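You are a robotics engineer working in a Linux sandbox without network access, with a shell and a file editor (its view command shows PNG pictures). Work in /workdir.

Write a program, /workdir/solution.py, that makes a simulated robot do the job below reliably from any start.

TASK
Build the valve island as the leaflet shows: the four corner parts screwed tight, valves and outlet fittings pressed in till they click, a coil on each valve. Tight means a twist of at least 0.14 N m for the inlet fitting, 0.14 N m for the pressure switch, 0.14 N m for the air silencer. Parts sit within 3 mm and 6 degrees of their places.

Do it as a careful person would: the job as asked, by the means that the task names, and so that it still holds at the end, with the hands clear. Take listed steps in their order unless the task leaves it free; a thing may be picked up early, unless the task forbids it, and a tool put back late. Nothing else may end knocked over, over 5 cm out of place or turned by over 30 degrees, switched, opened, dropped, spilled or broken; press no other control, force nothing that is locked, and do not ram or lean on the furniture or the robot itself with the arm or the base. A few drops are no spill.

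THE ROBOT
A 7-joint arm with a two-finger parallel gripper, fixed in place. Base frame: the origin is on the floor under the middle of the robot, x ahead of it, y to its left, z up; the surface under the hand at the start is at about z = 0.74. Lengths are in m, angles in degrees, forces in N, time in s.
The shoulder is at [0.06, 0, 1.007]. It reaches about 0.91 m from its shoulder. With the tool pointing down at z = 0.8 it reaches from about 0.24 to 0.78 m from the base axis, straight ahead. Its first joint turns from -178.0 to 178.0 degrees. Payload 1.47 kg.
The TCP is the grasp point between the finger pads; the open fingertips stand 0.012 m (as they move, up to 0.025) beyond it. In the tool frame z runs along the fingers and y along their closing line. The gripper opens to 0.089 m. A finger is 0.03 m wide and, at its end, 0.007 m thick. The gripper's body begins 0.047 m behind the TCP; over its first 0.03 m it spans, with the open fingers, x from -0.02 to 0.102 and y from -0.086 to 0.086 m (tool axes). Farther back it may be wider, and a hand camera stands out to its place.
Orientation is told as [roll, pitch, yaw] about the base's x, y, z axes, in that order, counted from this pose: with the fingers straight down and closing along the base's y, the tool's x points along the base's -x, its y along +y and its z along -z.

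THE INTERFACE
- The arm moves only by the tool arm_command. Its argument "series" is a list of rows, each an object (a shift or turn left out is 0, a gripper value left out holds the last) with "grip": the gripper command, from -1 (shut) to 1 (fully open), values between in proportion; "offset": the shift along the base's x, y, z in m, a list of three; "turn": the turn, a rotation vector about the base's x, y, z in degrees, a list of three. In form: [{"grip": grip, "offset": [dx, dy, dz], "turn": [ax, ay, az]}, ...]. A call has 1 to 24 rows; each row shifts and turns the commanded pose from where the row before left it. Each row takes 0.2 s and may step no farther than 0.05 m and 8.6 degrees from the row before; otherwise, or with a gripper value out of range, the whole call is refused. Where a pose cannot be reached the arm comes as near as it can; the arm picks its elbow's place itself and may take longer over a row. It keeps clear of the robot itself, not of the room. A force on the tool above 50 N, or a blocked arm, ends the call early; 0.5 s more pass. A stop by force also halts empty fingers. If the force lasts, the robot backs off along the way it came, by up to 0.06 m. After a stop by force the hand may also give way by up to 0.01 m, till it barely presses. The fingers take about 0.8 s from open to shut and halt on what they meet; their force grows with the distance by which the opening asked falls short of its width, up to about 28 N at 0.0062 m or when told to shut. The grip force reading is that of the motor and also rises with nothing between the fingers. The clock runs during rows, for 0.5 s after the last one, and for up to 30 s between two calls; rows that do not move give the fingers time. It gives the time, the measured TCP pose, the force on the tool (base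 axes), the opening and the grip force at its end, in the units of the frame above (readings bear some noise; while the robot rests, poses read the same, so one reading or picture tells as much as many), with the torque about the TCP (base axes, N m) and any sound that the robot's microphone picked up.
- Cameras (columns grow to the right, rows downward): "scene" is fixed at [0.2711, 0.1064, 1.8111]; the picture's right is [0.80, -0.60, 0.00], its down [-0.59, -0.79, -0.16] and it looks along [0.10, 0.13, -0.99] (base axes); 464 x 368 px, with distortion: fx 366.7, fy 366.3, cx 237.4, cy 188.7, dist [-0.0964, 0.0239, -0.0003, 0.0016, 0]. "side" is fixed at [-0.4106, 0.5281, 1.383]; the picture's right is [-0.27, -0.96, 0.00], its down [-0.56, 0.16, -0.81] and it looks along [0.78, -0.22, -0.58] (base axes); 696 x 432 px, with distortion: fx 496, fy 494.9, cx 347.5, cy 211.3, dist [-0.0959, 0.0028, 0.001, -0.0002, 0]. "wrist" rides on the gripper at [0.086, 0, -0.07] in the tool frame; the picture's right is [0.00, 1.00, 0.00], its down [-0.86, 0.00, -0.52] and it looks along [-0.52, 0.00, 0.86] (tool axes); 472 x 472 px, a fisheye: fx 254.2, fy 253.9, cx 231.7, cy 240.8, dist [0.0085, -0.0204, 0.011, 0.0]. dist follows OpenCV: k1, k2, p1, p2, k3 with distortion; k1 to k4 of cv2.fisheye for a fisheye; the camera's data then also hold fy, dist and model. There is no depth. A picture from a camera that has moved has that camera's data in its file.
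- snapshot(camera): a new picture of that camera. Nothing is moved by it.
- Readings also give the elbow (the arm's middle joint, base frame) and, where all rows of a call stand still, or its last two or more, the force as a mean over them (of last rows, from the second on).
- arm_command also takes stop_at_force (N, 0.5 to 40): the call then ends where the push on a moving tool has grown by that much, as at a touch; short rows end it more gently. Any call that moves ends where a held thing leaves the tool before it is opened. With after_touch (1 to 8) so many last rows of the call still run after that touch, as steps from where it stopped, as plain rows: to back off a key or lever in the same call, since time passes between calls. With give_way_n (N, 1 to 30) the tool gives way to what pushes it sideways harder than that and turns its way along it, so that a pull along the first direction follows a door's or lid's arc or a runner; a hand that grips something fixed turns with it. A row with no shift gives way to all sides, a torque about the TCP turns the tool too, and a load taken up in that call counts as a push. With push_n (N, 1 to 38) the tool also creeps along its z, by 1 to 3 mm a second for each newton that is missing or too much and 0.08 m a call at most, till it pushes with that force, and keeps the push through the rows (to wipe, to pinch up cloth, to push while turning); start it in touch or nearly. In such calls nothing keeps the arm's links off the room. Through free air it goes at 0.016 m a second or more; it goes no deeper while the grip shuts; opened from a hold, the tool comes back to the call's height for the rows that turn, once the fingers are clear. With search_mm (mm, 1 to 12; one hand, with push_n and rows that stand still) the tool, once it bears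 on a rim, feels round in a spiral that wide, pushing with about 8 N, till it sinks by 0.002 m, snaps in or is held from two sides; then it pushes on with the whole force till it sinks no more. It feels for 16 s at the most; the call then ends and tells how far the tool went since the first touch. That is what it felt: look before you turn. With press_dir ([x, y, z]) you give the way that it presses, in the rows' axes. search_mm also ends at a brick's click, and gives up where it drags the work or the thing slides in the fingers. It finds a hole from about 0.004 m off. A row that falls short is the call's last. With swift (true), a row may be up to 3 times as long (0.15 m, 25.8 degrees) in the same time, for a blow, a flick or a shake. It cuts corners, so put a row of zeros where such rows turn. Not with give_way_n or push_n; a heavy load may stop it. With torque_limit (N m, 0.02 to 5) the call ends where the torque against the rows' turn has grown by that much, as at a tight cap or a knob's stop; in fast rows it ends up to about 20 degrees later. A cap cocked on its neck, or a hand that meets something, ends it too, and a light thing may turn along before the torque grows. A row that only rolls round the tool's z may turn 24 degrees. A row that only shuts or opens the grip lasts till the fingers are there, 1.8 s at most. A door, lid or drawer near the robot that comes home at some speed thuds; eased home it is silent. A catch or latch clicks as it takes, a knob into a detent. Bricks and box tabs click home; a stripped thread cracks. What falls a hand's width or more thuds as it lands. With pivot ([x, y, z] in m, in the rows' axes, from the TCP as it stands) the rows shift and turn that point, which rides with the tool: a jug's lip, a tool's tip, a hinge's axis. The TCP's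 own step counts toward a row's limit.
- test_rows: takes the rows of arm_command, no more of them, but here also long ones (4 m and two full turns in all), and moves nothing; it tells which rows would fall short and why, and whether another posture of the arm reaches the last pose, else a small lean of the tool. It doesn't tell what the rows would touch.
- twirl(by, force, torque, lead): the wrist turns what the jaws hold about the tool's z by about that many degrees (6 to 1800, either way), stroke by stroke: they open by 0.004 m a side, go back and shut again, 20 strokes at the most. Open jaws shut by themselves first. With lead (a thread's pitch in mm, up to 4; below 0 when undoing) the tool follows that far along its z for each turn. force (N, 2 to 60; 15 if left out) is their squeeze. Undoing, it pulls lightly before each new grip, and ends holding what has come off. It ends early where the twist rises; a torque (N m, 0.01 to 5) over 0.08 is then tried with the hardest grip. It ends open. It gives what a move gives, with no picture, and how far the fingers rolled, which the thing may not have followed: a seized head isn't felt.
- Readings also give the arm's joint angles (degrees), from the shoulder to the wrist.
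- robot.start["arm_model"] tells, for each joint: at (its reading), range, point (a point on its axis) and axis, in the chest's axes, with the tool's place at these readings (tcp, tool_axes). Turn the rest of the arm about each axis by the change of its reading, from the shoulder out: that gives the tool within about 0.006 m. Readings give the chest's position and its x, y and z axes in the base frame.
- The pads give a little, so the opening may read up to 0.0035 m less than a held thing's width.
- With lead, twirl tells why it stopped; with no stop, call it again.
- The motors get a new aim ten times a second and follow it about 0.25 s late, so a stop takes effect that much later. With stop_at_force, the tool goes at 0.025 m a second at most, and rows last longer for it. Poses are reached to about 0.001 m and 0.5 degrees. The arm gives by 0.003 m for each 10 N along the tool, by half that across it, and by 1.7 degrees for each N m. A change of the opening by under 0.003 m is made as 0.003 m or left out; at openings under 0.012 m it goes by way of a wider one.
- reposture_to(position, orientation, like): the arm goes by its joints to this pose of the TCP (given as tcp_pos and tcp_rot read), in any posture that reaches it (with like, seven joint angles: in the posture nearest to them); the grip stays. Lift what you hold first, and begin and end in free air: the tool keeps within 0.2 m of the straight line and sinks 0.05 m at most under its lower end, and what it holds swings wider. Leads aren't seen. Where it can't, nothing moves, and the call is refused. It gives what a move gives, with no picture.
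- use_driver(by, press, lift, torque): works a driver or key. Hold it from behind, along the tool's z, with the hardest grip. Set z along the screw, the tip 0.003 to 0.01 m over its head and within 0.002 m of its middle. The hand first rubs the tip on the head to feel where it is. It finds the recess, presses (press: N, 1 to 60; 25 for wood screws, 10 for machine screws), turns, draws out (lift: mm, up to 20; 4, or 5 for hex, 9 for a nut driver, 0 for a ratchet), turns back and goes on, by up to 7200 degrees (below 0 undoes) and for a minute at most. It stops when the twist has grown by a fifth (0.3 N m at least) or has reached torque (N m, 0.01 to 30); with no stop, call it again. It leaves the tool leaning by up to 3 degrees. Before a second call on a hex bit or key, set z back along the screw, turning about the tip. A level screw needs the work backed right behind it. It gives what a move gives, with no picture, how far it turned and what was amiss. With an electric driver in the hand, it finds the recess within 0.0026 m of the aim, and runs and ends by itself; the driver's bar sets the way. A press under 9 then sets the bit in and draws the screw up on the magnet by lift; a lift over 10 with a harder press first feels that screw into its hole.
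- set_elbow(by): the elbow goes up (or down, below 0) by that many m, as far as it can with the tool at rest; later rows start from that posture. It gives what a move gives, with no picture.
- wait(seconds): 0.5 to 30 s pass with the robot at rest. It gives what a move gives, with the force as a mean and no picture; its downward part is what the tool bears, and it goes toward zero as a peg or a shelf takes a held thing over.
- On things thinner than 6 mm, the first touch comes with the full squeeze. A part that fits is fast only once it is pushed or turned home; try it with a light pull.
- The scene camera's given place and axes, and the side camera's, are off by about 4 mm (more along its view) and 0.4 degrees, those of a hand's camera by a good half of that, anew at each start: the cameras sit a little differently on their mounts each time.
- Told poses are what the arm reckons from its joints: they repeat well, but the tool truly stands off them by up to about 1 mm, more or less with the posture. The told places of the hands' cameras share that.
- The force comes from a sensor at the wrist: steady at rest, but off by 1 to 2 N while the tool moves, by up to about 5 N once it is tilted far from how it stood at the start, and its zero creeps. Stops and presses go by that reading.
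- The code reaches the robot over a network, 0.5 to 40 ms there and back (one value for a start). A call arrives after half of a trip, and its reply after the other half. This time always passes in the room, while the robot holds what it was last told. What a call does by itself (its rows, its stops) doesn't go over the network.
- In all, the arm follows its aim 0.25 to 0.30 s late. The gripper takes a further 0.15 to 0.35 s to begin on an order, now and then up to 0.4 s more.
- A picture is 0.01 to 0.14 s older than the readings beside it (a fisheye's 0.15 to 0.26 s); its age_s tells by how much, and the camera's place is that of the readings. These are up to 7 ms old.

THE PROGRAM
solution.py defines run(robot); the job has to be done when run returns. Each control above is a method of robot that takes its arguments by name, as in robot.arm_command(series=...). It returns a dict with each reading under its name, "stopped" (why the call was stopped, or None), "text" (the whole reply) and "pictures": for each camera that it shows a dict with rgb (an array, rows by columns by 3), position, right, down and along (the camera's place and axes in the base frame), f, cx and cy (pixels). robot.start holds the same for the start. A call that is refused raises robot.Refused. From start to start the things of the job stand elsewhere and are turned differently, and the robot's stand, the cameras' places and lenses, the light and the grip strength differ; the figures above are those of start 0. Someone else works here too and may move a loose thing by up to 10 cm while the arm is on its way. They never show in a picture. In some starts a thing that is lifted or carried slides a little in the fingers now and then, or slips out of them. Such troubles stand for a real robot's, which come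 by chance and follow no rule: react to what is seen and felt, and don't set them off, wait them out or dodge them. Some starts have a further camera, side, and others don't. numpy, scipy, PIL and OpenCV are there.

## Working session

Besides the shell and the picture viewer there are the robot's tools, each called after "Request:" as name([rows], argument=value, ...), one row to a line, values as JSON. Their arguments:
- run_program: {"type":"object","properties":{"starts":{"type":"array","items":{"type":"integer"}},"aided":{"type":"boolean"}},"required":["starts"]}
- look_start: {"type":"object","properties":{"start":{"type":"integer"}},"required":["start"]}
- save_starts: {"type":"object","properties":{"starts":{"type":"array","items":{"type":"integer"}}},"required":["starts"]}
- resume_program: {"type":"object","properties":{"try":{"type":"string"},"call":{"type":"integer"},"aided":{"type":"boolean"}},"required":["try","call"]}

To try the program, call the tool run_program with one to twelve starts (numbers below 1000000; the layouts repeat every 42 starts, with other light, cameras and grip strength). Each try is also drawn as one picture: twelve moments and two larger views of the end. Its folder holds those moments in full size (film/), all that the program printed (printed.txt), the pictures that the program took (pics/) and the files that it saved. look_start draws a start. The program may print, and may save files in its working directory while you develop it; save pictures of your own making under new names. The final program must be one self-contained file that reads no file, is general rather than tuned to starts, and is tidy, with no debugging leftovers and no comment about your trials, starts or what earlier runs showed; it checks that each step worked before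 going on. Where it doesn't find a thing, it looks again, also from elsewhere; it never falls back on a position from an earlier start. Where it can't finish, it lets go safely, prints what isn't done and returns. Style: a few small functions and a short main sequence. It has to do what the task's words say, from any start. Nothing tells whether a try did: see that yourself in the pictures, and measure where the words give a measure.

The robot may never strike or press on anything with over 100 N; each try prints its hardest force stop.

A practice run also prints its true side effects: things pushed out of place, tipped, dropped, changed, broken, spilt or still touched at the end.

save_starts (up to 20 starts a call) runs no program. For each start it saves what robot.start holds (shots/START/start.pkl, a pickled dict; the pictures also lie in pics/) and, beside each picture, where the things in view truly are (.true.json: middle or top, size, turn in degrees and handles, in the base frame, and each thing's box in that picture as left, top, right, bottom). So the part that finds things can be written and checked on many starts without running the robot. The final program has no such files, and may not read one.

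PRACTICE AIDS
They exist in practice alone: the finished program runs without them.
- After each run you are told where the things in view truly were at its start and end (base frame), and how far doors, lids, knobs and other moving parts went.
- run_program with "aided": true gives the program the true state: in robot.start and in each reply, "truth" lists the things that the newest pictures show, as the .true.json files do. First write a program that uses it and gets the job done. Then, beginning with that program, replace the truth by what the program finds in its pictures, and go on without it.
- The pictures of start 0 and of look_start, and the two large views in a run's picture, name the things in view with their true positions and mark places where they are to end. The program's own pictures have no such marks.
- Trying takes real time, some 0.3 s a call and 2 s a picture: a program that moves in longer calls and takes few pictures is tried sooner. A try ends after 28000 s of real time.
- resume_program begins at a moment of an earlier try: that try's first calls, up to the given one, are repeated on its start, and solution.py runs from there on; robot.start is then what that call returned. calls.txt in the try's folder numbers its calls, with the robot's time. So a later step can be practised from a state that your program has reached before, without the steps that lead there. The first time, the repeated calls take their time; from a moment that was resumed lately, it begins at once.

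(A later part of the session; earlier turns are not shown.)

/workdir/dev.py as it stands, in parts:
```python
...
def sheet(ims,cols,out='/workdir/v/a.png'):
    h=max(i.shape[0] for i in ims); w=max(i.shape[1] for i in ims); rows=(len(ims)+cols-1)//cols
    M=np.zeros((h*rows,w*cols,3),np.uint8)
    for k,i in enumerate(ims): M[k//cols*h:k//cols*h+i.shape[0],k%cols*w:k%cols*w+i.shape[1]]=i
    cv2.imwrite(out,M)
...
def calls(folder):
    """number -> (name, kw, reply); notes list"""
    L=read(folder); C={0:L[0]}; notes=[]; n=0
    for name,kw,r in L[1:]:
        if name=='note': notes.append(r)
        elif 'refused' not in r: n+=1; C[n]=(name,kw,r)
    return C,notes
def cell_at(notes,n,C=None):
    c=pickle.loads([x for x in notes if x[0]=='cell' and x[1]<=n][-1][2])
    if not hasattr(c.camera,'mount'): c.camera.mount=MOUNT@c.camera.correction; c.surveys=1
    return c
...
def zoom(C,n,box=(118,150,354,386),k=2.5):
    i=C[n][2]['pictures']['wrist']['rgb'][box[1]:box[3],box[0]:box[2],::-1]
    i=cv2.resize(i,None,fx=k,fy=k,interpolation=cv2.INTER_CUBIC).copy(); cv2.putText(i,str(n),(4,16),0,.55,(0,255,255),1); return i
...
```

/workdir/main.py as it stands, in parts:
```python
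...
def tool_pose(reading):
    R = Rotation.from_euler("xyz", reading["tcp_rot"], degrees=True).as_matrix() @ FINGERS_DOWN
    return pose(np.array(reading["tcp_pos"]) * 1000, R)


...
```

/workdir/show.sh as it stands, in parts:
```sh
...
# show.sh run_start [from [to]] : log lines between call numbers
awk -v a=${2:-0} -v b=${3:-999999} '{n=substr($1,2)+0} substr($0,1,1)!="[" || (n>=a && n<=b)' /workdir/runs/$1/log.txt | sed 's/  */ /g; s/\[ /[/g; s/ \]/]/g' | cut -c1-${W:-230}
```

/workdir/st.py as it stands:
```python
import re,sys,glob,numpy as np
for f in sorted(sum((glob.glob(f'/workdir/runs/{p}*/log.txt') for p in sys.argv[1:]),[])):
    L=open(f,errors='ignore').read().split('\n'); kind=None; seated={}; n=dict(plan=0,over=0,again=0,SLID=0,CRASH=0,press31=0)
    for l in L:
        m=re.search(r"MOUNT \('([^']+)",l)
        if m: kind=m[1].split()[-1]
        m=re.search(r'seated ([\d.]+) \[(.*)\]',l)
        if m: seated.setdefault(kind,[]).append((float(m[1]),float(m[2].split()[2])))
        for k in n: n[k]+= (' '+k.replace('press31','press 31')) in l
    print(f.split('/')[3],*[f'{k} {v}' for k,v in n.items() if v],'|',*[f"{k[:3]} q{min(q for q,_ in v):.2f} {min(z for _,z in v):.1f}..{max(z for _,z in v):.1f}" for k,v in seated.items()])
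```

Request:
run_program(starts=[165,153,157,137,145,143,131,135,138,142,155,148])

```text
start 165: the program ran to its end; ended at 1443 s after 581 calls; force stops 0; side effects: none; picture: runs/025_start165/film.png
truly, at the start (base frame, m): valve manifold middle [0.477, 0.109, 0.753], turned 15.0 degrees; solenoid coil middle [0.417, 0.425, 0.767], turned -67.0 degrees; solenoid coil middle [0.407, 0.361, 0.767], turned -95.0 degrees; solenoid coil middle [0.369, 0.42, 0.767], turned -63.0 degrees; solenoid coil middle [0.387, 0.469, 0.767], turned 62.0 degrees; air valve middle [0.528, 0.471, 0.781], turned -89.0 degrees; outlet fitting middle [0.401, -0.147, 0.761], turned -89.0 degrees; outlet fitting middle [0.461, -0.145, 0.761], turned -89.0 degrees; air valve middle [0.531, 0.351, 0.781], turned -89.0 degrees; outlet fitting middle [0.335, -0.173, 0.747], turned 124.0 degrees; outlet fitting middle [0.462, -0.205, 0.761], turned -89.0 degrees; air valve middle [0.53, 0.411, 0.781], turned -89.0 degrees; outlet fitting middle [0.404, -0.267, 0.761], turned -89.0 degrees; outlet fitting middle [0.341, -0.277, 0.747], turned -71.0 degrees; air valve middle [0.532, 0.291, 0.781], turned -89.0 degrees; outlet fitting middle [0.405, -0.327, 0.761], turned -89.0 degrees
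truly, at the end (base frame, m): valve manifold middle [0.477, 0.109, 0.753], turned 15.0 degrees; solenoid coil middle [0.535, 0.138, 0.812], turned 28.0 degrees; solenoid coil middle [0.413, 0.105, 0.812], turned 104.0 degrees; solenoid coil middle [0.453, 0.116, 0.812], turned 106.0 degrees; solenoid coil middle [0.494, 0.126, 0.812], turned 138.0 degrees; air valve middle [0.416, 0.093, 0.793], turned 15.0 degrees; outlet fitting middle [0.51, 0.064, 0.773], turned -65.0 degrees; outlet fitting middle [0.484, 0.165, 0.773], turned 83.0 degrees; air valve middle [0.456, 0.104, 0.793], turned 15.0 degrees; outlet fitting middle [0.551, 0.075, 0.773], turned -64.0 degrees; outlet fitting middle [0.443, 0.154, 0.773], turned 122.0 degrees; air valve middle [0.497, 0.114, 0.793], turned 15.0 degrees; outlet fitting middle [0.429, 0.043, 0.773], turned -97.0 degrees; outlet fitting middle [0.524, 0.176, 0.773], turned 9.0 degrees; air valve middle [0.538, 0.126, 0.793], turned 15.0 degrees; outlet fitting middle [0.47, 0.053, 0.773], turned -65.0 degrees
The valve island is built.
real 2089 cpu 283

start 153: the program ran to its end; ended at 1746 s after 727 calls; force stops 0; side effects: none; picture: runs/025_start153/film.png
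truly, at the start (base frame, m): valve manifold middle [0.344, 0.343, 0.753], turned -129.0 degrees; solenoid coil middle [0.035, 0.559, 0.767], turned 30.0 degrees; solenoid coil middle [0.139, 0.485, 0.767], turned 47.0 degrees; solenoid coil middle [0.042, 0.452, 0.767], turned -150.0 degrees; solenoid coil middle [0.151, 0.368, 0.751], turned -41.0 degrees; air valve middle [0.108, 0.66, 0.781], turned -50.0 degrees; outlet fitting middle [0.422, 0.153, 0.761], turned -45.0 degrees; outlet fitting middle [0.465, 0.196, 0.761], turned -45.0 degrees; air valve middle [0.184, 0.567, 0.781], turned -50.0 degrees; outlet fitting middle [0.465, 0.111, 0.761], turned -45.0 degrees; outlet fitting middle [0.507, 0.153, 0.761], turned -45.0 degrees; air valve middle [0.146, 0.613, 0.781], turned -50.0 degrees; outlet fitting middle [0.507, 0.068, 0.761], turned -45.0 degrees; outlet fitting middle [0.549, 0.111, 0.761], turned -45.0 degrees; air valve middle [0.222, 0.521, 0.781], turned -50.0 degrees; outlet fitting middle [0.465, 0.023, 0.747], turned -147.0 degrees
truly, at the end (base frame, m): valve manifold middle [0.344, 0.343, 0.753], turned -129.0 degrees; solenoid coil middle [0.341, 0.318, 0.812], turned -52.0 degrees; solenoid coil middle [0.393, 0.384, 0.812], turned 83.0 degrees; solenoid coil middle [0.367, 0.352, 0.812], turned -133.0 degrees; solenoid coil middle [0.313, 0.286, 0.812], turned -69.0 degrees; air valve middle [0.331, 0.326, 0.793], turned -129.0 degrees; outlet fitting middle [0.343, 0.424, 0.773], turned -178.0 degrees; outlet fitting middle [0.371, 0.294, 0.773], turned -28.0 degrees; air valve middle [0.357, 0.359, 0.793], turned -129.0 degrees; outlet fitting middle [0.316, 0.392, 0.773], turned -178.0 degrees; outlet fitting middle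 [0.397, 0.326, 0.773], turned 26.0 degrees; air valve middle [0.383, 0.392, 0.793], turned -129.0 degrees; outlet fitting middle [0.29, 0.359, 0.773], turned -137.0 degrees; outlet fitting middle [0.424, 0.359, 0.773], turned 56.0 degrees; air valve middle [0.305, 0.293, 0.793], turned -129.0 degrees; outlet fitting middle [0.264, 0.326, 0.773], turned -170.0 degrees
Looking round again: the part slipped out of the jaws.
Looking round again: the part slipped out of the jaws.
The valve island is built.
real 2786 cpu 449

start 157: the program ran to its end; ended at 1424 s after 581 calls; force stops 0; side effects: none; picture: runs/025_start157/film.png
truly, at the start (base frame, m): valve manifold middle [0.348, 0.442, 0.753], turned -41.0 degrees; solenoid coil middle [0.076, 0.485, 0.767], turned -83.0 degrees; solenoid coil middle [0.043, 0.524, 0.767], turned 138.0 degrees; solenoid coil middle [-0.077, 0.59, 0.767], turned 4.0 degrees; solenoid coil middle [0.02, 0.68, 0.767], turned -38.0 degrees; air valve middle [0.065, 0.716, 0.781], turned -45.0 degrees; outlet fitting middle [0.382, 0.167, 0.761], turned -42.0 degrees; outlet fitting middle [0.422, 0.211, 0.761], turned -42.0 degrees; air valve middle [0.15, 0.631, 0.781], turned -45.0 degrees; outlet fitting middle [0.426, 0.127, 0.761], turned -42.0 degrees; outlet fitting middle [0.466, 0.172, 0.761], turned -42.0 degrees; air valve middle [0.129, 0.418, 0.751], turned 41.0 degrees; outlet fitting middle [0.454, 0.018, 0.747], turned 107.0 degrees; outlet fitting middle [0.511, 0.132, 0.761], turned -42.0 degrees; air valve middle [0.192, 0.588, 0.781], turned -45.0 degrees; outlet fitting middle [0.516, 0.047, 0.761], turned -42.0 degrees
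truly, at the end (base frame, m): valve manifold middle [0.348, 0.442, 0.753], turned -41.0 degrees; solenoid coil middle [0.372, 0.437, 0.812], turned -56.0 degrees; solenoid coil middle [0.34, 0.465, 0.812], turned -54.0 degrees; solenoid coil middle [0.404, 0.409, 0.812], turned 75.0 degrees; solenoid coil middle [0.308, 0.493, 0.812], turned -76.0 degrees; air valve middle [0.3, 0.484, 0.793], turned -41.0 degrees; outlet fitting middle [0.329, 0.389, 0.773], turned -42.0 degrees; outlet fitting middle [0.398, 0.467, 0.773], turned 60.0 degrees; air valve middle [0.332, 0.456, 0.793], turned -41.0 degrees; outlet fitting middle [0.266, 0.444, 0.773], turned -96.0 degrees; outlet fitting middle [0.429, 0.439, 0.773], turned 50.0 degrees; air valve middle [0.364, 0.428, 0.793], turned -41.0 degrees; outlet fitting middle [0.361, 0.361, 0.773], turned -69.0 degrees; outlet fitting middle [0.366, 0.495, 0.773], turned -177.0 degrees; air valve middle [0.395, 0.4, 0.793], turned -41.0 degrees; outlet fitting middle [0.298, 0.416, 0.773], turned -71.0 degrees
The valve island is built.
real 2216 cpu 304

start 137: the program ran to its end; ended at 2039 s after 860 calls; force stops 0; side effects: none; picture: runs/025_start137/film.png
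truly, at the start (base frame, m): valve manifold middle [0.397, 0.442, 0.753], turned -41.0 degrees; solenoid coil middle [0.076, 0.602, 0.767], turned 44.0 degrees; solenoid coil middle [0.023, 0.61, 0.767], turned 26.0 degrees; solenoid coil middle [0.112, 0.646, 0.767], turned 135.0 degrees; solenoid coil middle [0.219, 0.64, 0.767], turned -45.0 degrees; air valve middle [0.136, 0.716, 0.781], turned -45.0 degrees; outlet fitting middle [0.458, 0.189, 0.761], turned -45.0 degrees; outlet fitting middle [0.5, 0.231, 0.761], turned -45.0 degrees; air valve middle [0.193, 0.412, 0.751], turned -140.0 degrees; outlet fitting middle [0.5, 0.146, 0.761], turned -45.0 degrees; outlet fitting middle [0.542, 0.189, 0.761], turned -45.0 degrees; air valve middle [0.178, 0.673, 0.781], turned -45.0 degrees; outlet fitting middle [0.542, 0.104, 0.761], turned -45.0 degrees; outlet fitting middle [0.502, 0.056, 0.747], turned -147.0 degrees; air valve middle [0.263, 0.588, 0.781], turned -45.0 degrees; outlet fitting middle [0.585, 0.061, 0.761], turned -45.0 degrees
truly, at the end (base frame, m): valve manifold middle [0.396, 0.442, 0.753], turned -41.0 degrees; solenoid coil middle [0.357, 0.493, 0.812], turned 1.0 degrees; solenoid coil middle [0.421, 0.437, 0.812], turned 112.0 degrees; solenoid coil middle [0.452, 0.41, 0.812], turned 39.0 degrees; solenoid coil middle [0.388, 0.465, 0.812], turned -45.0 degrees; air valve middle [0.412, 0.428, 0.793], turned -41.0 degrees; outlet fitting middle [0.346, 0.416, 0.773], turned -114.0 degrees; outlet fitting middle [0.446, 0.467, 0.773], turned 22.0 degrees; air valve middle [0.381, 0.456, 0.793], turned -41.0 degrees; outlet fitting middle [0.378, 0.389, 0.773], turned -81.0 degrees; outlet fitting middle [0.415, 0.495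, 0.773], turned 142.0 degrees; air valve middle [0.349, 0.483, 0.793], turned -41.0 degrees; outlet fitting middle [0.315, 0.444, 0.773], turned -114.0 degrees; outlet fitting middle [0.478, 0.44, 0.773], turned -19.0 degrees; air valve middle [0.444, 0.401, 0.793], turned -41.0 degrees; outlet fitting middle [0.41, 0.361, 0.773], turned -53.0 degrees
Looking round again: the part slipped out of the jaws.
Looking round again: the part slipped out of the jaws.
Looking round again: the part slipped out of the jaws.
The valve island is built.
real 3116 cpu 571

start 145: the program ran to its end; ended at 1912 s after 792 calls; force stops 0; side effects: none; picture: runs/025_start145/film.png
truly, at the start (base frame, m): valve manifold middle [0.467, 0.12, 0.753], turned -90.0 degrees; solenoid coil middle [0.347, 0.344, 0.767], turned 23.0 degrees; solenoid coil middle [0.403, 0.475, 0.767], turned 119.0 degrees; solenoid coil middle [0.424, 0.399, 0.767], turned -67.0 degrees; solenoid coil middle [0.387, 0.267, 0.751], turned 31.0 degrees; air valve middle [0.486, 0.515, 0.781], turned -91.0 degrees; outlet fitting middle [0.294, -0.182, 0.747], turned -82.0 degrees; outlet fitting middle [0.417, -0.09, 0.761], turned -90.0 degrees; air valve middle [0.485, 0.395, 0.781], turned -91.0 degrees; outlet fitting middle [0.357, -0.15, 0.761], turned -90.0 degrees; outlet fitting middle [0.466, -0.035, 0.747], turned 36.0 degrees; air valve middle [0.31, 0.254, 0.751], turned 148.0 degrees; outlet fitting middle [0.357, -0.21, 0.761], turned -90.0 degrees; outlet fitting middle [0.293, -0.094, 0.747], turned 167.0 degrees; air valve middle [0.588, 0.266, 0.751], turned 55.0 degrees; outlet fitting middle [0.357, -0.27, 0.761], turned -90.0 degrees
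truly, at the end (base frame, m): valve manifold middle [0.466, 0.12, 0.753], turned -90.0 degrees; solenoid coil middle [0.479, 0.142, 0.812], turned -113.0 degrees; solenoid coil middle [0.479, 0.099, 0.812], turned 126.0 degrees; solenoid coil middle [0.479, 0.184, 0.812], turned 150.0 degrees; solenoid coil middle [0.479, 0.058, 0.812], turned -30.0 degrees; air valve middle [0.467, 0.183, 0.793], turned -90.0 degrees; outlet fitting middle [0.414, 0.057, 0.773], turned -71.0 degrees; outlet fitting middle [0.518, 0.141, 0.773], turned -167.0 degrees; air valve middle [0.467, 0.141, 0.793], turned -90.0 degrees; outlet fitting middle [0.414, 0.183, 0.773], turned -84.0 degrees; outlet fitting middle [0.518, 0.099, 0.773], turned -54.0 degrees; air valve middle [0.467, 0.099, 0.793], turned -90.0 degrees; outlet fitting middle [0.414, 0.141, 0.773], turned -50.0 degrees; outlet fitting middle [0.518, 0.057, 0.773], turned 14.0 degrees; air valve middle [0.467, 0.057, 0.793], turned -90.0 degrees; outlet fitting middle [0.414, 0.099, 0.773], turned -23.0 degrees
Looking round again: the fingers met something beside the part.
The valve island is built.
real 3006 cpu 506

start 143: the program ran to its end; ended at 1735 s after 712 calls; force stops 0; side effects: none; picture: runs/025_start143/film.png
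truly, at the start (base frame, m): valve manifold middle [0.44, -0.084, 0.753], turned -25.0 degrees; solenoid coil middle [0.44, 0.233, 0.767], turned -176.0 degrees; solenoid coil middle [0.359, 0.153, 0.767], turned 71.0 degrees; solenoid coil middle [0.324, 0.325, 0.767], turned -38.0 degrees; solenoid coil middle [0.508, 0.058, 0.751], turned -102.0 degrees; air valve middle [0.502, 0.31, 0.781], turned -90.0 degrees; outlet fitting middle [0.291, -0.297, 0.747], turned 36.0 degrees; outlet fitting middle [0.464, -0.229, 0.747], turned -82.0 degrees; air valve middle [0.436, 0.053, 0.751], turned -28.0 degrees; outlet fitting middle [0.357, -0.35, 0.761], turned -90.0 degrees; outlet fitting middle [0.417, -0.35, 0.761], turned -90.0 degrees; air valve middle [0.502, 0.25, 0.781], turned -90.0 degrees; outlet fitting middle [0.357, -0.41, 0.761], turned -90.0 degrees; outlet fitting middle [0.417, -0.41, 0.761], turned -90.0 degrees; air valve middle [0.502, 0.13, 0.781], turned -90.0 degrees; outlet fitting middle [0.291, -0.482, 0.747], turned -138.0 degrees
truly, at the end (base frame, m): valve manifold middle [0.44, -0.084, 0.753], turned -25.0 degrees; solenoid coil middle [0.426, -0.064, 0.812], turned -21.0 degrees; solenoid coil middle [0.388, -0.047, 0.812], turned -114.0 degrees; solenoid coil middle [0.464, -0.081, 0.812], turned 13.0 degrees; solenoid coil middle [0.502, -0.1, 0.812], turned -100.0 degrees; air valve middle [0.459, -0.093, 0.793], turned -25.0 degrees; outlet fitting middle [0.437, -0.14, 0.773], turned 67.0 degrees; outlet fitting middle [0.519, -0.063, 0.773], turned 17.0 degrees; air valve middle [0.421, -0.075, 0.793], turned -25.0 degrees; outlet fitting middle [0.361, -0.105, 0.773], turned -129.0 degrees; outlet fitting middle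 [0.404, -0.011, 0.773], turned 126.0 degrees; air valve middle [0.383, -0.058, 0.793], turned -25.0 degrees; outlet fitting middle [0.399, -0.123, 0.773], turned -107.0 degrees; outlet fitting middle [0.442, -0.028, 0.773], turned 111.0 degrees; air valve middle [0.497, -0.11, 0.793], turned -25.0 degrees; outlet fitting middle [0.476, -0.158, 0.773], turned 68.0 degrees
The valve island is built.
real 2606 cpu 386

start 131: the program ran to its end; ended at 1914 s after 755 calls; force stops 0; side effects: none; picture: runs/025_start131/film.png
truly, at the start (base frame, m): valve manifold middle [0.41, 0.375, 0.753], turned -46.0 degrees; solenoid coil middle [0.11, 0.429, 0.767], turned -89.0 degrees; solenoid coil middle [-0.004, 0.485, 0.751], turned 133.0 degrees; solenoid coil middle [0.12, 0.518, 0.767], turned 148.0 degrees; solenoid coil middle [0.207, 0.347, 0.751], turned 134.0 degrees; air valve middle [0.136, 0.645, 0.781], turned -45.0 degrees; outlet fitting middle [0.408, 0.064, 0.747], turned -172.0 degrees; outlet fitting middle [0.497, 0.155, 0.761], turned -44.0 degrees; air valve middle [0.221, 0.56, 0.781], turned -45.0 degrees; outlet fitting middle [0.505, 0.246, 0.747], turned 64.0 degrees; outlet fitting middle [0.54, 0.113, 0.761], turned -44.0 degrees; air valve middle [0.178, 0.602, 0.781], turned -45.0 degrees; outlet fitting middle [0.541, 0.028, 0.761], turned -44.0 degrees; outlet fitting middle [0.583, 0.071, 0.761], turned -44.0 degrees; air valve middle [0.263, 0.518, 0.781], turned -45.0 degrees; outlet fitting middle [0.519, -0.043, 0.747], turned -84.0 degrees
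truly, at the end (base frame, m): valve manifold middle [0.41, 0.374, 0.753], turned -46.0 degrees; solenoid coil middle [0.404, 0.399, 0.812], turned -138.0 degrees; solenoid coil middle [0.463, 0.338, 0.812], turned 133.0 degrees; solenoid coil middle [0.375, 0.429, 0.812], turned 121.0 degrees; solenoid coil middle [0.433, 0.368, 0.812], turned -2.0 degrees; air valve middle [0.425, 0.36, 0.793], turned -46.0 degrees; outlet fitting middle [0.387, 0.323, 0.773], turned 108.0 degrees; outlet fitting middle [0.404, 0.456, 0.773], turned -19.0 degrees; air valve middle [0.395, 0.39, 0.793], turned -46.0 degrees; outlet fitting middle [0.358, 0.354, 0.773], turned 86.0 degrees; outlet fitting middle [0.491, 0.365, 0.773], turned -133.0 degrees; air valve middle [0.366, 0.42, 0.793], turned -46.0 degrees; outlet fitting middle [0.329, 0.384, 0.773], turned 85.0 degrees; outlet fitting middle [0.433, 0.426, 0.773], turned -6.0 degrees; air valve middle [0.454, 0.329, 0.793], turned -46.0 degrees; outlet fitting middle [0.416, 0.293, 0.773], turned 111.0 degrees
The valve island is built.
real 2893 cpu 465

start 135: the program ran to its end; ended at 2568 s after 1078 calls; force stops 0; side effects: none; picture: runs/025_start135/film.png
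truly, at the start (base frame, m): valve manifold middle [0.458, 0.344, 0.753], turned -45.0 degrees; solenoid coil middle [0.21, 0.357, 0.767], turned -52.0 degrees; solenoid coil middle [0.351, 0.468, 0.751], turned -133.0 degrees; solenoid coil middle [0.078, 0.485, 0.767], turned 158.0 degrees; solenoid coil middle [0.196, 0.413, 0.767], turned -163.0 degrees; air valve middle [0.179, 0.624, 0.781], turned -44.0 degrees; outlet fitting middle [0.528, 0.118, 0.761], turned -45.0 degrees; outlet fitting middle [0.574, 0.239, 0.747], turned 13.0 degrees; air valve middle [0.286, 0.324, 0.751], turned 98.0 degrees; outlet fitting middle [0.571, 0.076, 0.761], turned -45.0 degrees; outlet fitting middle [0.613, 0.118, 0.761], turned -45.0 degrees; air valve middle [0.439, 0.523, 0.751], turned -122.0 degrees; outlet fitting middle [0.52, 0.035, 0.747], turned -71.0 degrees; outlet fitting middle [0.656, 0.076, 0.761], turned -45.0 degrees; air valve middle [0.309, 0.499, 0.781], turned -44.0 degrees; outlet fitting middle [0.655, -0.009, 0.761], turned -45.0 degrees
truly, at the end (base frame, m): valve manifold middle [0.457, 0.344, 0.753], turned -45.0 degrees; solenoid coil middle [0.451, 0.368, 0.812], turned 107.0 degrees; solenoid coil middle [0.511, 0.308, 0.812], turned 118.0 degrees; solenoid coil middle [0.481, 0.337, 0.812], turned 167.0 degrees; solenoid coil middle [0.421, 0.397, 0.812], turned 0.0 degrees; air valve middle [0.413, 0.389, 0.792], turned -45.0 degrees; outlet fitting middle [0.376, 0.352, 0.773], turned -101.0 degrees; outlet fitting middle [0.539, 0.336, 0.773], turned 39.0 degrees; air valve middle [0.443, 0.359, 0.793], turned -45.0 degrees; outlet fitting middle [0.406, 0.322, 0.773], turned -73.0 degrees; outlet fitting middle [0.479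, 0.395, 0.773], turned 43.0 degrees; air valve middle [0.472, 0.329, 0.793], turned -45.0 degrees; outlet fitting middle [0.465, 0.262, 0.773], turned -73.0 degrees; outlet fitting middle [0.45, 0.425, 0.773], turned 159.0 degrees; air valve middle [0.502, 0.299, 0.793], turned -45.0 degrees; outlet fitting middle [0.435, 0.292, 0.773], turned -87.0 degrees
Looking round again: the part slipped out of the jaws.
Looking round again: the fingers met something beside the part.
Looking round again: the part slipped out of the jaws.
Looking round again: the part slipped out of the jaws.
Looking round again: the fingers met something beside the part.
The valve island is built.
real 3985 cpu 930

start 138: the program ran to its end; ended at 1881 s after 772 calls; force stops 0; side effects: none; picture: runs/025_start138/film.png
truly, at the start (base frame, m): valve manifold middle [0.405, 0.356, 0.753], turned -109.0 degrees; solenoid coil middle [0.047, 0.549, 0.767], turned -81.0 degrees; solenoid coil middle [0.086, 0.525, 0.767], turned 90.0 degrees; solenoid coil middle [0.144, 0.475, 0.767], turned -91.0 degrees; solenoid coil middle [0.218, 0.499, 0.767], turned -25.0 degrees; air valve middle [0.19, 0.68, 0.781], turned -52.0 degrees; outlet fitting middle [0.493, 0.153, 0.761], turned -45.0 degrees; outlet fitting middle [0.535, 0.196, 0.761], turned -45.0 degrees; air valve middle [0.264, 0.585, 0.781], turned -52.0 degrees; outlet fitting middle [0.517, 0.038, 0.747], turned -63.0 degrees; outlet fitting middle [0.578, 0.153, 0.761], turned -45.0 degrees; air valve middle [0.227, 0.632, 0.781], turned -52.0 degrees; outlet fitting middle [0.448, 0.116, 0.747], turned -135.0 degrees; outlet fitting middle [0.583, -0.03, 0.747], turned -62.0 degrees; air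 valve middle [0.301, 0.537, 0.781], turned -52.0 degrees; outlet fitting middle [0.62, 0.026, 0.761], turned -45.0 degrees
truly, at the end (base frame, m): valve manifold middle [0.405, 0.355, 0.753], turned -110.0 degrees; solenoid coil middle [0.396, 0.292, 0.812], turned 155.0 degrees; solenoid coil middle [0.409, 0.332, 0.812], turned 5.0 degrees; solenoid coil middle [0.423, 0.371, 0.812], turned -13.0 degrees; solenoid coil middle [0.437, 0.411, 0.812], turned 55.0 degrees; air valve middle [0.398, 0.335, 0.793], turned -110.0 degrees; outlet fitting middle [0.377, 0.432, 0.773], turned 124.0 degrees; outlet fitting middle [0.447, 0.318, 0.773], turned -45.0 degrees; air valve middle [0.412, 0.375, 0.793], turned -110.0 degrees; outlet fitting middle [0.335, 0.313, 0.773], turned -77.0 degrees; outlet fitting middle [0.461, 0.358, 0.773], turned -14.0 degrees; air valve middle [0.426, 0.415, 0.793], turned -110.0 degrees; outlet fitting middle [0.349, 0.353, 0.773], turned -25.0 degrees; outlet fitting middle [0.433, 0.279, 0.773], turned -58.0 degrees; air valve middle [0.384, 0.296, 0.793], turned -110.0 degrees; outlet fitting middle [0.363, 0.392, 0.773], turned 156.0 degrees
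Looking round again: the coil was not grasped as planned.
Looking round again: the part slipped out of the jaws.
The valve island is built.
real 2811 cpu 449

start 142: the program ran to its end; ended at 1761 s after 715 calls; force stops 0; side effects: none; picture: runs/025_start142/film.png
truly, at the start (base frame, m): valve manifold middle [0.464, 0.314, 0.753], turned -131.0 degrees; solenoid coil middle [0.088, 0.535, 0.767], turned -89.0 degrees; solenoid coil middle [0.116, 0.479, 0.767], turned 75.0 degrees; solenoid coil middle [0.226, 0.579, 0.767], turned 117.0 degrees; solenoid coil middle [0.257, 0.497, 0.767], turned 43.0 degrees; air valve middle [0.207, 0.645, 0.781], turned -45.0 degrees; outlet fitting middle [0.498, 0.054, 0.747], turned -180.0 degrees; outlet fitting middle [0.571, 0.16, 0.761], turned -45.0 degrees; air valve middle [0.11, 0.377, 0.751], turned 30.0 degrees; outlet fitting middle [0.571, 0.076, 0.761], turned -45.0 degrees; outlet fitting middle [0.613, 0.118, 0.761], turned -45.0 degrees; air valve middle [0.273, 0.351, 0.751], turned 32.0 degrees; outlet fitting middle [0.613, 0.033, 0.761], turned -45.0 degrees; outlet fitting middle [0.656, 0.076, 0.761], turned -45.0 degrees; air valve middle [0.4, 0.443, 0.751], turned 173.0 degrees; outlet fitting middle [0.655, -0.009, 0.761], turned -45.0 degrees
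truly, at the end (base frame, m): valve manifold middle [0.463, 0.314, 0.753], turned -131.0 degrees; solenoid coil middle [0.431, 0.259, 0.812], turned -122.0 degrees; solenoid coil middle [0.458, 0.29, 0.812], turned 69.0 degrees; solenoid coil middle [0.487, 0.321, 0.812], turned -153.0 degrees; solenoid coil middle [0.515, 0.353, 0.812], turned -124.0 degrees; air valve middle [0.505, 0.361, 0.792], turned -131.0 degrees; outlet fitting middle [0.383, 0.301, 0.773], turned 57.0 degrees; outlet fitting middle [0.489, 0.264, 0.773], turned 62.0 degrees; air valve middle [0.478, 0.33, 0.793], turned -131.0 degrees; outlet fitting middle [0.438, 0.364, 0.773], turned -110.0 degrees; outlet fitting middle [0.544, 0.327, 0.773], turned 94.0 degrees; air valve middle [0.45, 0.298, 0.793], turned -131.0 degrees; outlet fitting middle [0.466, 0.396, 0.773], turned -123.0 degrees; outlet fitting middle [0.516, 0.296, 0.773], turned 15.0 degrees; air valve middle [0.422, 0.267, 0.793], turned -131.0 degrees; outlet fitting middle [0.411, 0.333, 0.773], turned -140.0 degrees
The valve island is built.
real 2727 cpu 430

start 155: the program ran to its end; ended at 1563 s after 634 calls; force stops 0; side effects: none; picture: runs/025_start155/film.png
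truly, at the start (base frame, m): valve manifold middle [0.455, 0.341, 0.753], turned -39.0 degrees; solenoid coil middle [0.328, 0.531, 0.767], turned -101.0 degrees; solenoid coil middle [0.234, 0.627, 0.767], turned -56.0 degrees; solenoid coil middle [0.266, 0.589, 0.767], turned -144.0 degrees; solenoid coil middle [0.224, 0.478, 0.767], turned 33.0 degrees; air valve middle [0.245, 0.693, 0.781], turned -44.0 degrees; outlet fitting middle [0.564, 0.153, 0.761], turned -45.0 degrees; outlet fitting middle [0.606, 0.196, 0.761], turned -45.0 degrees; air valve middle [0.332, 0.61, 0.781], turned -44.0 degrees; outlet fitting middle [0.606, 0.111, 0.761], turned -45.0 degrees; outlet fitting middle [0.648, 0.153, 0.761], turned -45.0 degrees; air valve middle [0.288, 0.651, 0.781], turned -44.0 degrees; outlet fitting middle [0.631, -0.003, 0.747], turned 97.0 degrees; outlet fitting middle [0.691, 0.111, 0.761], turned -45.0 degrees; air valve middle [0.457, 0.535, 0.751], turned -136.0 degrees; outlet fitting middle [0.691, 0.026, 0.761], turned -45.0 degrees
truly, at the end (base frame, m): valve manifold middle [0.455, 0.341, 0.753], turned -39.0 degrees; solenoid coil middle [0.446, 0.364, 0.812], turned 114.0 degrees; solenoid coil middle [0.512, 0.31, 0.812], turned 142.0 degrees; solenoid coil middle [0.413, 0.39, 0.812], turned 70.0 degrees; solenoid coil middle [0.479, 0.337, 0.812], turned 113.0 degrees; air valve middle [0.471, 0.328, 0.793], turned -39.0 degrees; outlet fitting middle [0.373, 0.34, 0.773], turned -48.0 degrees; outlet fitting middle [0.471, 0.394, 0.773], turned 150.0 degrees; air valve middle [0.438, 0.354, 0.793], turned -39.0 degrees; outlet fitting middle [0.438, 0.287, 0.773], turned -12.0 degrees; outlet fitting middle [0.536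, 0.341, 0.773], turned 43.0 degrees; air valve middle [0.406, 0.381, 0.793], turned -39.0 degrees; outlet fitting middle [0.471, 0.261, 0.773], turned -23.0 degrees; outlet fitting middle [0.439, 0.421, 0.773], turned 141.0 degrees; air valve middle [0.504, 0.301, 0.793], turned -39.0 degrees; outlet fitting middle [0.406, 0.314, 0.773], turned 114.0 degrees
The valve island is built.
real 2373 cpu 332

start 148: the program ran to its end; ended at 2025 s after 829 calls; force stops 0; side effects: none; picture: runs/025_start148/film.png
truly, at the start (base frame, m): valve manifold middle [0.429, 0.386, 0.753], turned -147.0 degrees; solenoid coil middle [0.289, 0.44, 0.751], turned -65.0 degrees; solenoid coil middle [0.109, 0.499, 0.751], turned 178.0 degrees; solenoid coil middle [0.326, 0.53, 0.767], turned -95.0 degrees; solenoid coil middle [0.18, 0.577, 0.767], turned 107.0 degrees; air valve middle [0.231, 0.708, 0.781], turned -46.0 degrees; outlet fitting middle [0.568, 0.299, 0.747], turned -132.0 degrees; outlet fitting middle [0.496, 0.127, 0.747], turned 49.0 degrees; air valve middle [0.314, 0.622, 0.781], turned -46.0 degrees; outlet fitting middle [0.587, 0.04, 0.747], turned -11.0 degrees; outlet fitting middle [0.613, 0.189, 0.761], turned -45.0 degrees; air valve middle [0.273, 0.665, 0.781], turned -46.0 degrees; outlet fitting middle [0.613, 0.104, 0.761], turned -45.0 degrees; outlet fitting middle [0.656, 0.146, 0.761], turned -45.0 degrees; air valve middle [0.228, 0.353, 0.751], turned 42.0 degrees; outlet fitting middle [0.533, 0.102, 0.747], turned -34.0 degrees
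truly, at the end (base frame, m): valve manifold middle [0.429, 0.385, 0.753], turned -146.0 degrees; solenoid coil middle [0.418, 0.364, 0.812], turned 169.0 degrees; solenoid coil middle [0.383, 0.34, 0.812], turned -131.0 degrees; solenoid coil middle [0.489, 0.41, 0.812], turned 7.0 degrees; solenoid coil middle [0.454, 0.387, 0.812], turned -49.0 degrees; air valve middle [0.412, 0.374, 0.793], turned -146.0 degrees; outlet fitting middle [0.418, 0.44, 0.773], turned -25.0 degrees; outlet fitting middle [0.406, 0.307, 0.773], turned 47.0 degrees; air valve middle [0.447, 0.397, 0.793], turned -146.0 degrees; outlet fitting middle [0.383, 0.417, 0.773], turned -48.0 degrees; outlet fitting middle [0.476, 0.354, 0.773], turned 31.0 degrees; air valve middle [0.482, 0.421, 0.793], turned -146.0 degrees; outlet fitting middle [0.453, 0.464, 0.773], turned 124.0 degrees; outlet fitting middle [0.511, 0.377, 0.773], turned 75.0 degrees; air valve middle [0.377, 0.351, 0.793], turned -146.0 degrees; outlet fitting middle [0.348, 0.394, 0.773], turned 109.0 degrees
The valve island is built.
real 2938 cpu 493
```

```bash
cd /workdir; python3 st.py 025 2>&1 | cut -c1-220 | head -40; for s in 145 135 138; do echo == $s; grep -B4 -A1 "TROUBLE the \(fingers\|coil\)" runs/025_start$s/log.txt | sed 's/  */ /g; s/np.float64//g' | cut -c1-170; done; grep -c "caught\|CRASH" runs/025_start*/log.txt | grep -v ":0"
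```

```text
025_start131 plan 38 over 20 | sil q0.50 -1.2..1.8 inl q0.74 -0.1..-0.1 swi q0.75 -1.4..-1.4 fit q0.60 -0.8..1.8 val q0.59 -1.2..-0.5 coi q0.59 -0.4..0.8
025_start135 plan 48 over 20 SLID 1 | sil q0.34 -1.7..0.9 inl q0.81 -1.1..-1.1 swi q0.71 -1.8..-1.8 fit q0.41 -1.2..1.7 val q0.55 -1.3..-0.7 coi q0.59 0.1..1.1
025_start137 plan 38 over 20 SLID 1 | sil q0.55 -1.8..-0.5 inl q0.59 0.4..0.4 swi q0.67 -2.2..-2.2 fit q0.37 -1.2..2.3 val q0.50 -0.8..-0.1 coi q0.56 -0.1..1.2
025_start138 plan 35 over 20 | sil q0.58 -1.5..-1.2 inl q0.82 -1.2..-1.2 swi q0.72 -1.6..-1.6 fit q0.55 -0.9..1.9 val q0.64 -0.8..-0.6 coi q0.54 -1.4..0.5
025_start142 plan 34 over 20 | sil q0.59 -1.1..-1.1 inl q0.82 -0.8..-0.8 swi q0.69 -1.5..-1.5 fit q0.62 -0.9..1.9 val q0.59 -0.9..0.7 coi q0.57 -1.7..0.7
025_start143 plan 33 over 20 | sil q0.54 -1.1..-0.9 inl q0.85 -0.9..-0.9 swi q0.69 -0.8..-0.8 fit q0.60 -0.8..1.7 val q0.60 -0.9..-0.6 coi q0.58 -1.2..0.7
025_start145 plan 37 over 20 SLID 2 | sil q0.45 -1.0..-0.8 inl q0.86 -0.9..-0.9 swi q0.69 -1.0..-1.0 fit q0.54 -1.0..1.6 val q0.61 -1.1..-0.7 coi q0.50 -1.8..0.4
025_start148 plan 41 over 20 SLID 1 | sil q0.60 -1.6..-1.0 inl q0.67 -0.9..-0.9 swi q0.72 -0.7..-0.7 fit q0.46 -1.0..2.0 val q0.57 -1.2..-0.0 coi q0.61 -0.4..0.3
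025_start153 plan 31 over 20 SLID 1 | sil q0.63 -1.7..-1.4 inl q0.75 -1.2..-1.2 swi q0.70 -1.8..-1.8 fit q0.50 -1.1..1.6 val q0.58 -0.9..-0.3 coi q0.47 -0.5..0.1
025_start155 plan 27 over 20 again 1 | sil q0.44 -1.2..0.2 inl q0.81 -0.9..-0.9 swi q0.75 -1.4..-1.4 fit q0.60 -0.9..1.6 val q0.61 -0.9..0.4 coi q0.62 0.1..0.4
025_start157 plan 25 over 20 again 1 | sil q0.52 -1.2..-1.1 inl q0.84 -0.7..-0.7 swi q0.74 -1.6..-1.6 fit q0.55 -0.9..1.7 val q0.61 -0.8..-0.2 coi q0.53 -0.4..1.1
025_start165 plan 25 over 20 | sil q0.52 -1.0..-1.0 inl q0.82 -0.7..-0.7 swi q0.70 -0.6..-0.6 fit q0.62 -0.9..1.6 val q0.65 -0.8..-0.0 coi q0.57 -0.3..0.6
== 145
[235 768] MOUNT ('orange fitting', 21, 52, -9)
[235 768] plan orange fitting [466. -36. 747.] up 0.0 cost 0.87 False 43 [ -5. 408. 766. 275. 0. 0.] -> [-15. 505. 782. 145. 0. 0.]
[240 797] merits [1.14 1.13] [(0.42), (0.42)]
[240 797] seen orange fitting [477.1 -26.2 747. ] up -0.0 moved 2.1
[242 803] TROUBLE the fingers met something beside the part
[245 813] options [(1.9, [466.0, 120.0]), (0.73, [461.0, 118.0]), (0.19, [450.0, 117.0])]
== 135
[95 209] MOUNT ('silencer', -113, 40, -9)
[95 209] plan silencer [190. 507. 768.] up 0.0 cost 1.76 True 30 [ 73. 528. 786. 283. 0. 45.] -> [ 77. 519. 807. 284. 0. -45.]
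[99 245] merits [1.03 1.01] [(0.57), (0.56)]
[99 245] seen silencer [164.1 508.7 767.7] up 0.0 moved 1.0
[101 252] TROUBLE the fingers met something beside the part
[105 265] options [(0.8, [457.0, 344.0]), (0.8, [457.0, 344.0]), (0.08, [360.0, 344.0])]
--
[435 1260] MOUNT ('orange fitting', -21, 52, -9)
[435 1260] plan orange fitting [572. 239. 747.] up 0.0 cost 0.98 False 34 [ 25. 565. 766. 290. 0. 0.] -> [ 17. 592. 782. 58. 0. -0.]
[440 1279] merits [1.14 1.16] [(0.55), (0.56)]
[440 1279] seen orange fitting [588.2 242.7 747. ] up 0.0 moved 2.5
[442 1284] TROUBLE the fingers met something beside the part
[446 1294] options [(1.32, [457.0, 344.0]), (0.15, [352.0, 336.0]), (0.15, [383.0, 310.0])]
== 138
[479 1272] plan coil [ 87. 525. 767.] up 1.0 cost 0.04 True 34 [ 87. 526. 787. 301. 0. 0.] -> []
[484 1285] merits [1.33 1.35] [(0.7), (0.72)]
[484 1285] seen coil [ 85. 524.9 756.1] up 1.0 moved 1.7
[488 1294] grip 0.0 for 22.4 short 0 F [-0.11 -1. -0.04]
[489 1296] TROUBLE the coil was not grasped as planned
[493 1308] options [(1.68, [405.0, 355.0]), (0.26, [392.0, 354.0])]
runs/025_start135/log.txt:1
```

View /workdir/runs/025_start135/film.png

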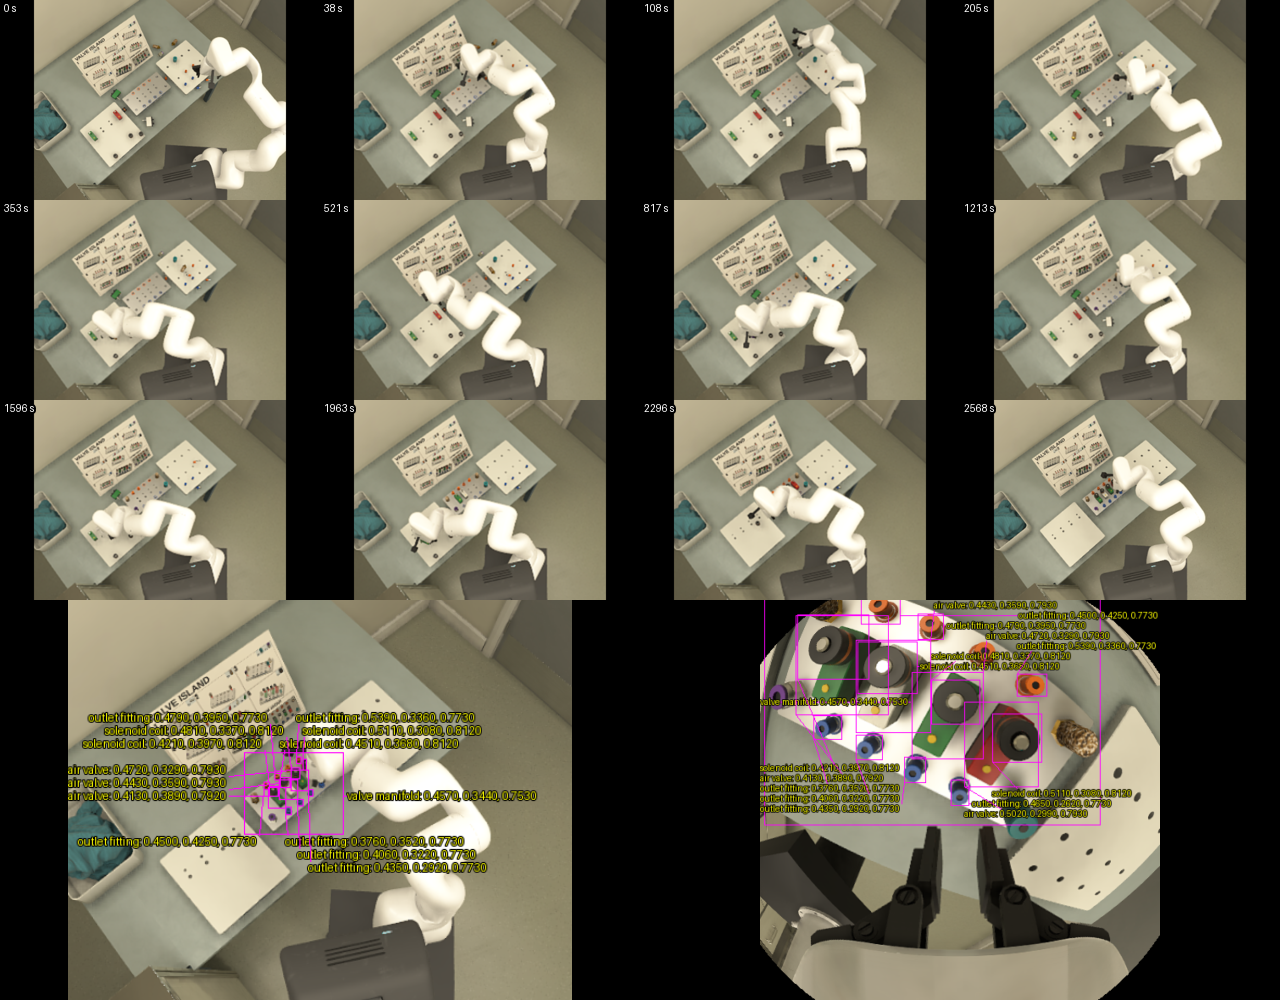

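```bash
cd /workdir; grep -B12 -A6 "caught\|CRASH" runs/025_start135/log.txt | sed 's/  */ /g; s/np.float64//g' | cut -c1-170; cat > t23.py <<'E'
from dev import *
ims=[]
for f,n in (('025_start145',242),('025_start135',101),('025_start135',442),('025_start138',488)):
    C,N=calls('runs/'+f); c=cell_at(N,n)
    for k in range(n-3,n+1):
        name,kw,r=C[k]
        if 'tcp_pos' in r: print(f,k,name,len(kw.get('series',[])),np.round(tool_pose(r)[:3,3],1),r['contact_force'],r['stopped'], np.sum([x.get('offset',[0,0,0]) for x in kw.get('series',[])],0).round(4))
    ns=[k for k in C if C[k][0]=='snapshot' and k<=n][-2:]
    ims+=[zoom(C,ns[0],(118,20,354,256),1.7),zoom(C,ns[1],(118,130,354,366),1.7)]
sheet(ims,4)
E
python3 t23.py
```

```text
[242 652] in hand 0.26 0.48 first [ 0. -0. 0.9] slid [-0. 0. -0.2] 2.4
[244 657] set down [0.4 0.3 0.6] F [ 1. -0.3 -0.3]
[247 662] plan silencer [600. 147. 783.] up 1.0 cost 0.0 True 33 [ 15. 560. 805. 60. -0. 0.] -> []
[252 673] merits [1.33 1.36] [(0.7), (0.73)]
[252 673] seen silencer [599.4 146.6 756. ] up 1.0 moved 0.7
[256 682] grip 21.6 for 21.0 short 0 F [ 0.69 -0.74 0.12]
[256 682] held off [-0.23 -0.69 -0.72]
[261 693] manifold 0.97 [-1.19 0.12 -0.37] yaw 0.01
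[264 696] manifold 0.95 [0.23 0.18 0.38] yaw -0.08
[264 696] in hand 0.24 0.24 first [-0. -0. -0.4] slid [0. 0.1 7.1] 0.6
[265 698] over (0, 0) h 22.56 off [ 0.05 -0.38] F [-0.8 -0.4 -0.5] 
[266 702] pushed h 22.46 off [ 0.35 -0.29] F [-0.8 -0.4 -4.6] 
[268 706] caught h 22.46 off [ 0.47 -0.42] F [-0.9 -0.5 1.4] 
[268 706] circle [20]
[269 775] twirl h 18.17 off [-1.17 0.65] F [0.8 0.5 0.3] 52.2 ['fingers rolled: 1055.0', 'strokes: 8', 'stopped: the twist at the wrist rose to the torque asked for']
[273 780] manifold 0.5 [ 0.18 -0.44 0.05] yaw -0.14
[273 780] seated 0.61 [ 0. 0. -1.74]
[273 780] MOUNT ('inlet', -113, -40, -9)
[273 780] plan inlet [732. 282. 752.] up -0.0 cost 0.97 True 30 [ 23. 730. 773. 115. 0. 10.] -> [ 76. 523. 789. 282. 0. 10.]
025_start145 239 arm_command 4 [466.1 -34.7 809. ] [-0.2, 0.1, -0.2] None [ 0.0006  0.0853 -0.0168]
025_start145 241 arm_command 3 [464.4 -35.  800.1] [-0.2, 0.4, -0.1] None [-0.0014  0.0003 -0.0089]
025_start145 242 arm_command 5 [464.9 -34.9 779.4] [-1.1, 0.6, 0.6] stopped in row 3: the force on the tool changed by as much as was asked; the commanded pose now lies on the row's line, as far along as the tool got [ 0.     0.    -0.035]
025_start135 98 arm_command 8 [214.1 504.8 831.1] [0.6, -0.2, -0.5] None [-0.0613  0.0024 -0.0173]
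025_start135 100 arm_command 3 [213.9 504.9 820.8] [0.7, -0.5, -0.6] None [ 0.0007  0.0004 -0.01  ]
025_start135 101 arm_command 5 [213.8 504.9 793.7] [0.1, -0.2, -0.2] stopped in row 3: the force on the tool changed by as much as was asked; the commanded pose now lies on the row's line, as far along as the tool got [-0.    -0.    -0.035]
025_start135 439 arm_command 4 [570.  241.1 809.4] [1.0, -1.3, -0.5] None [-0.063   0.0614 -0.0164]
025_start135 441 arm_command 4 [570.3 241.  799.8] [1.1, -1.0, -0.2] None [ 0.0002  0.     -0.009 ]
025_start135 442 arm_command 5 [570.8 240.9 791.3] [1.4, -2.0, -0.6] stopped in row 2: the force on the tool changed by as much as was asked; the commanded pose now lies on the row's line, as far along as the tool got [-0.    -0.    -0.035]
025_start138 485 arm_command 3 [ 84.5 525.2 819.6] [0.1, -0.9, 0.1] None [-0.0019 -0.0003 -0.0078]
025_start138 486 arm_command 5 [ 84.6 525.1 784.7] [-0.1, -0.9, 0.2] None [ 0.    -0.    -0.035]
025_start138 487 arm_command 1 [ 84.6 525.2 784.7] [-0.1, -1.0, -0.1] None [0 0 0]
025_start138 488 arm_command 2 [ 84.6 525.2 784.7] [-0.1, -0.9, 0.0] None [0 0 0]
```

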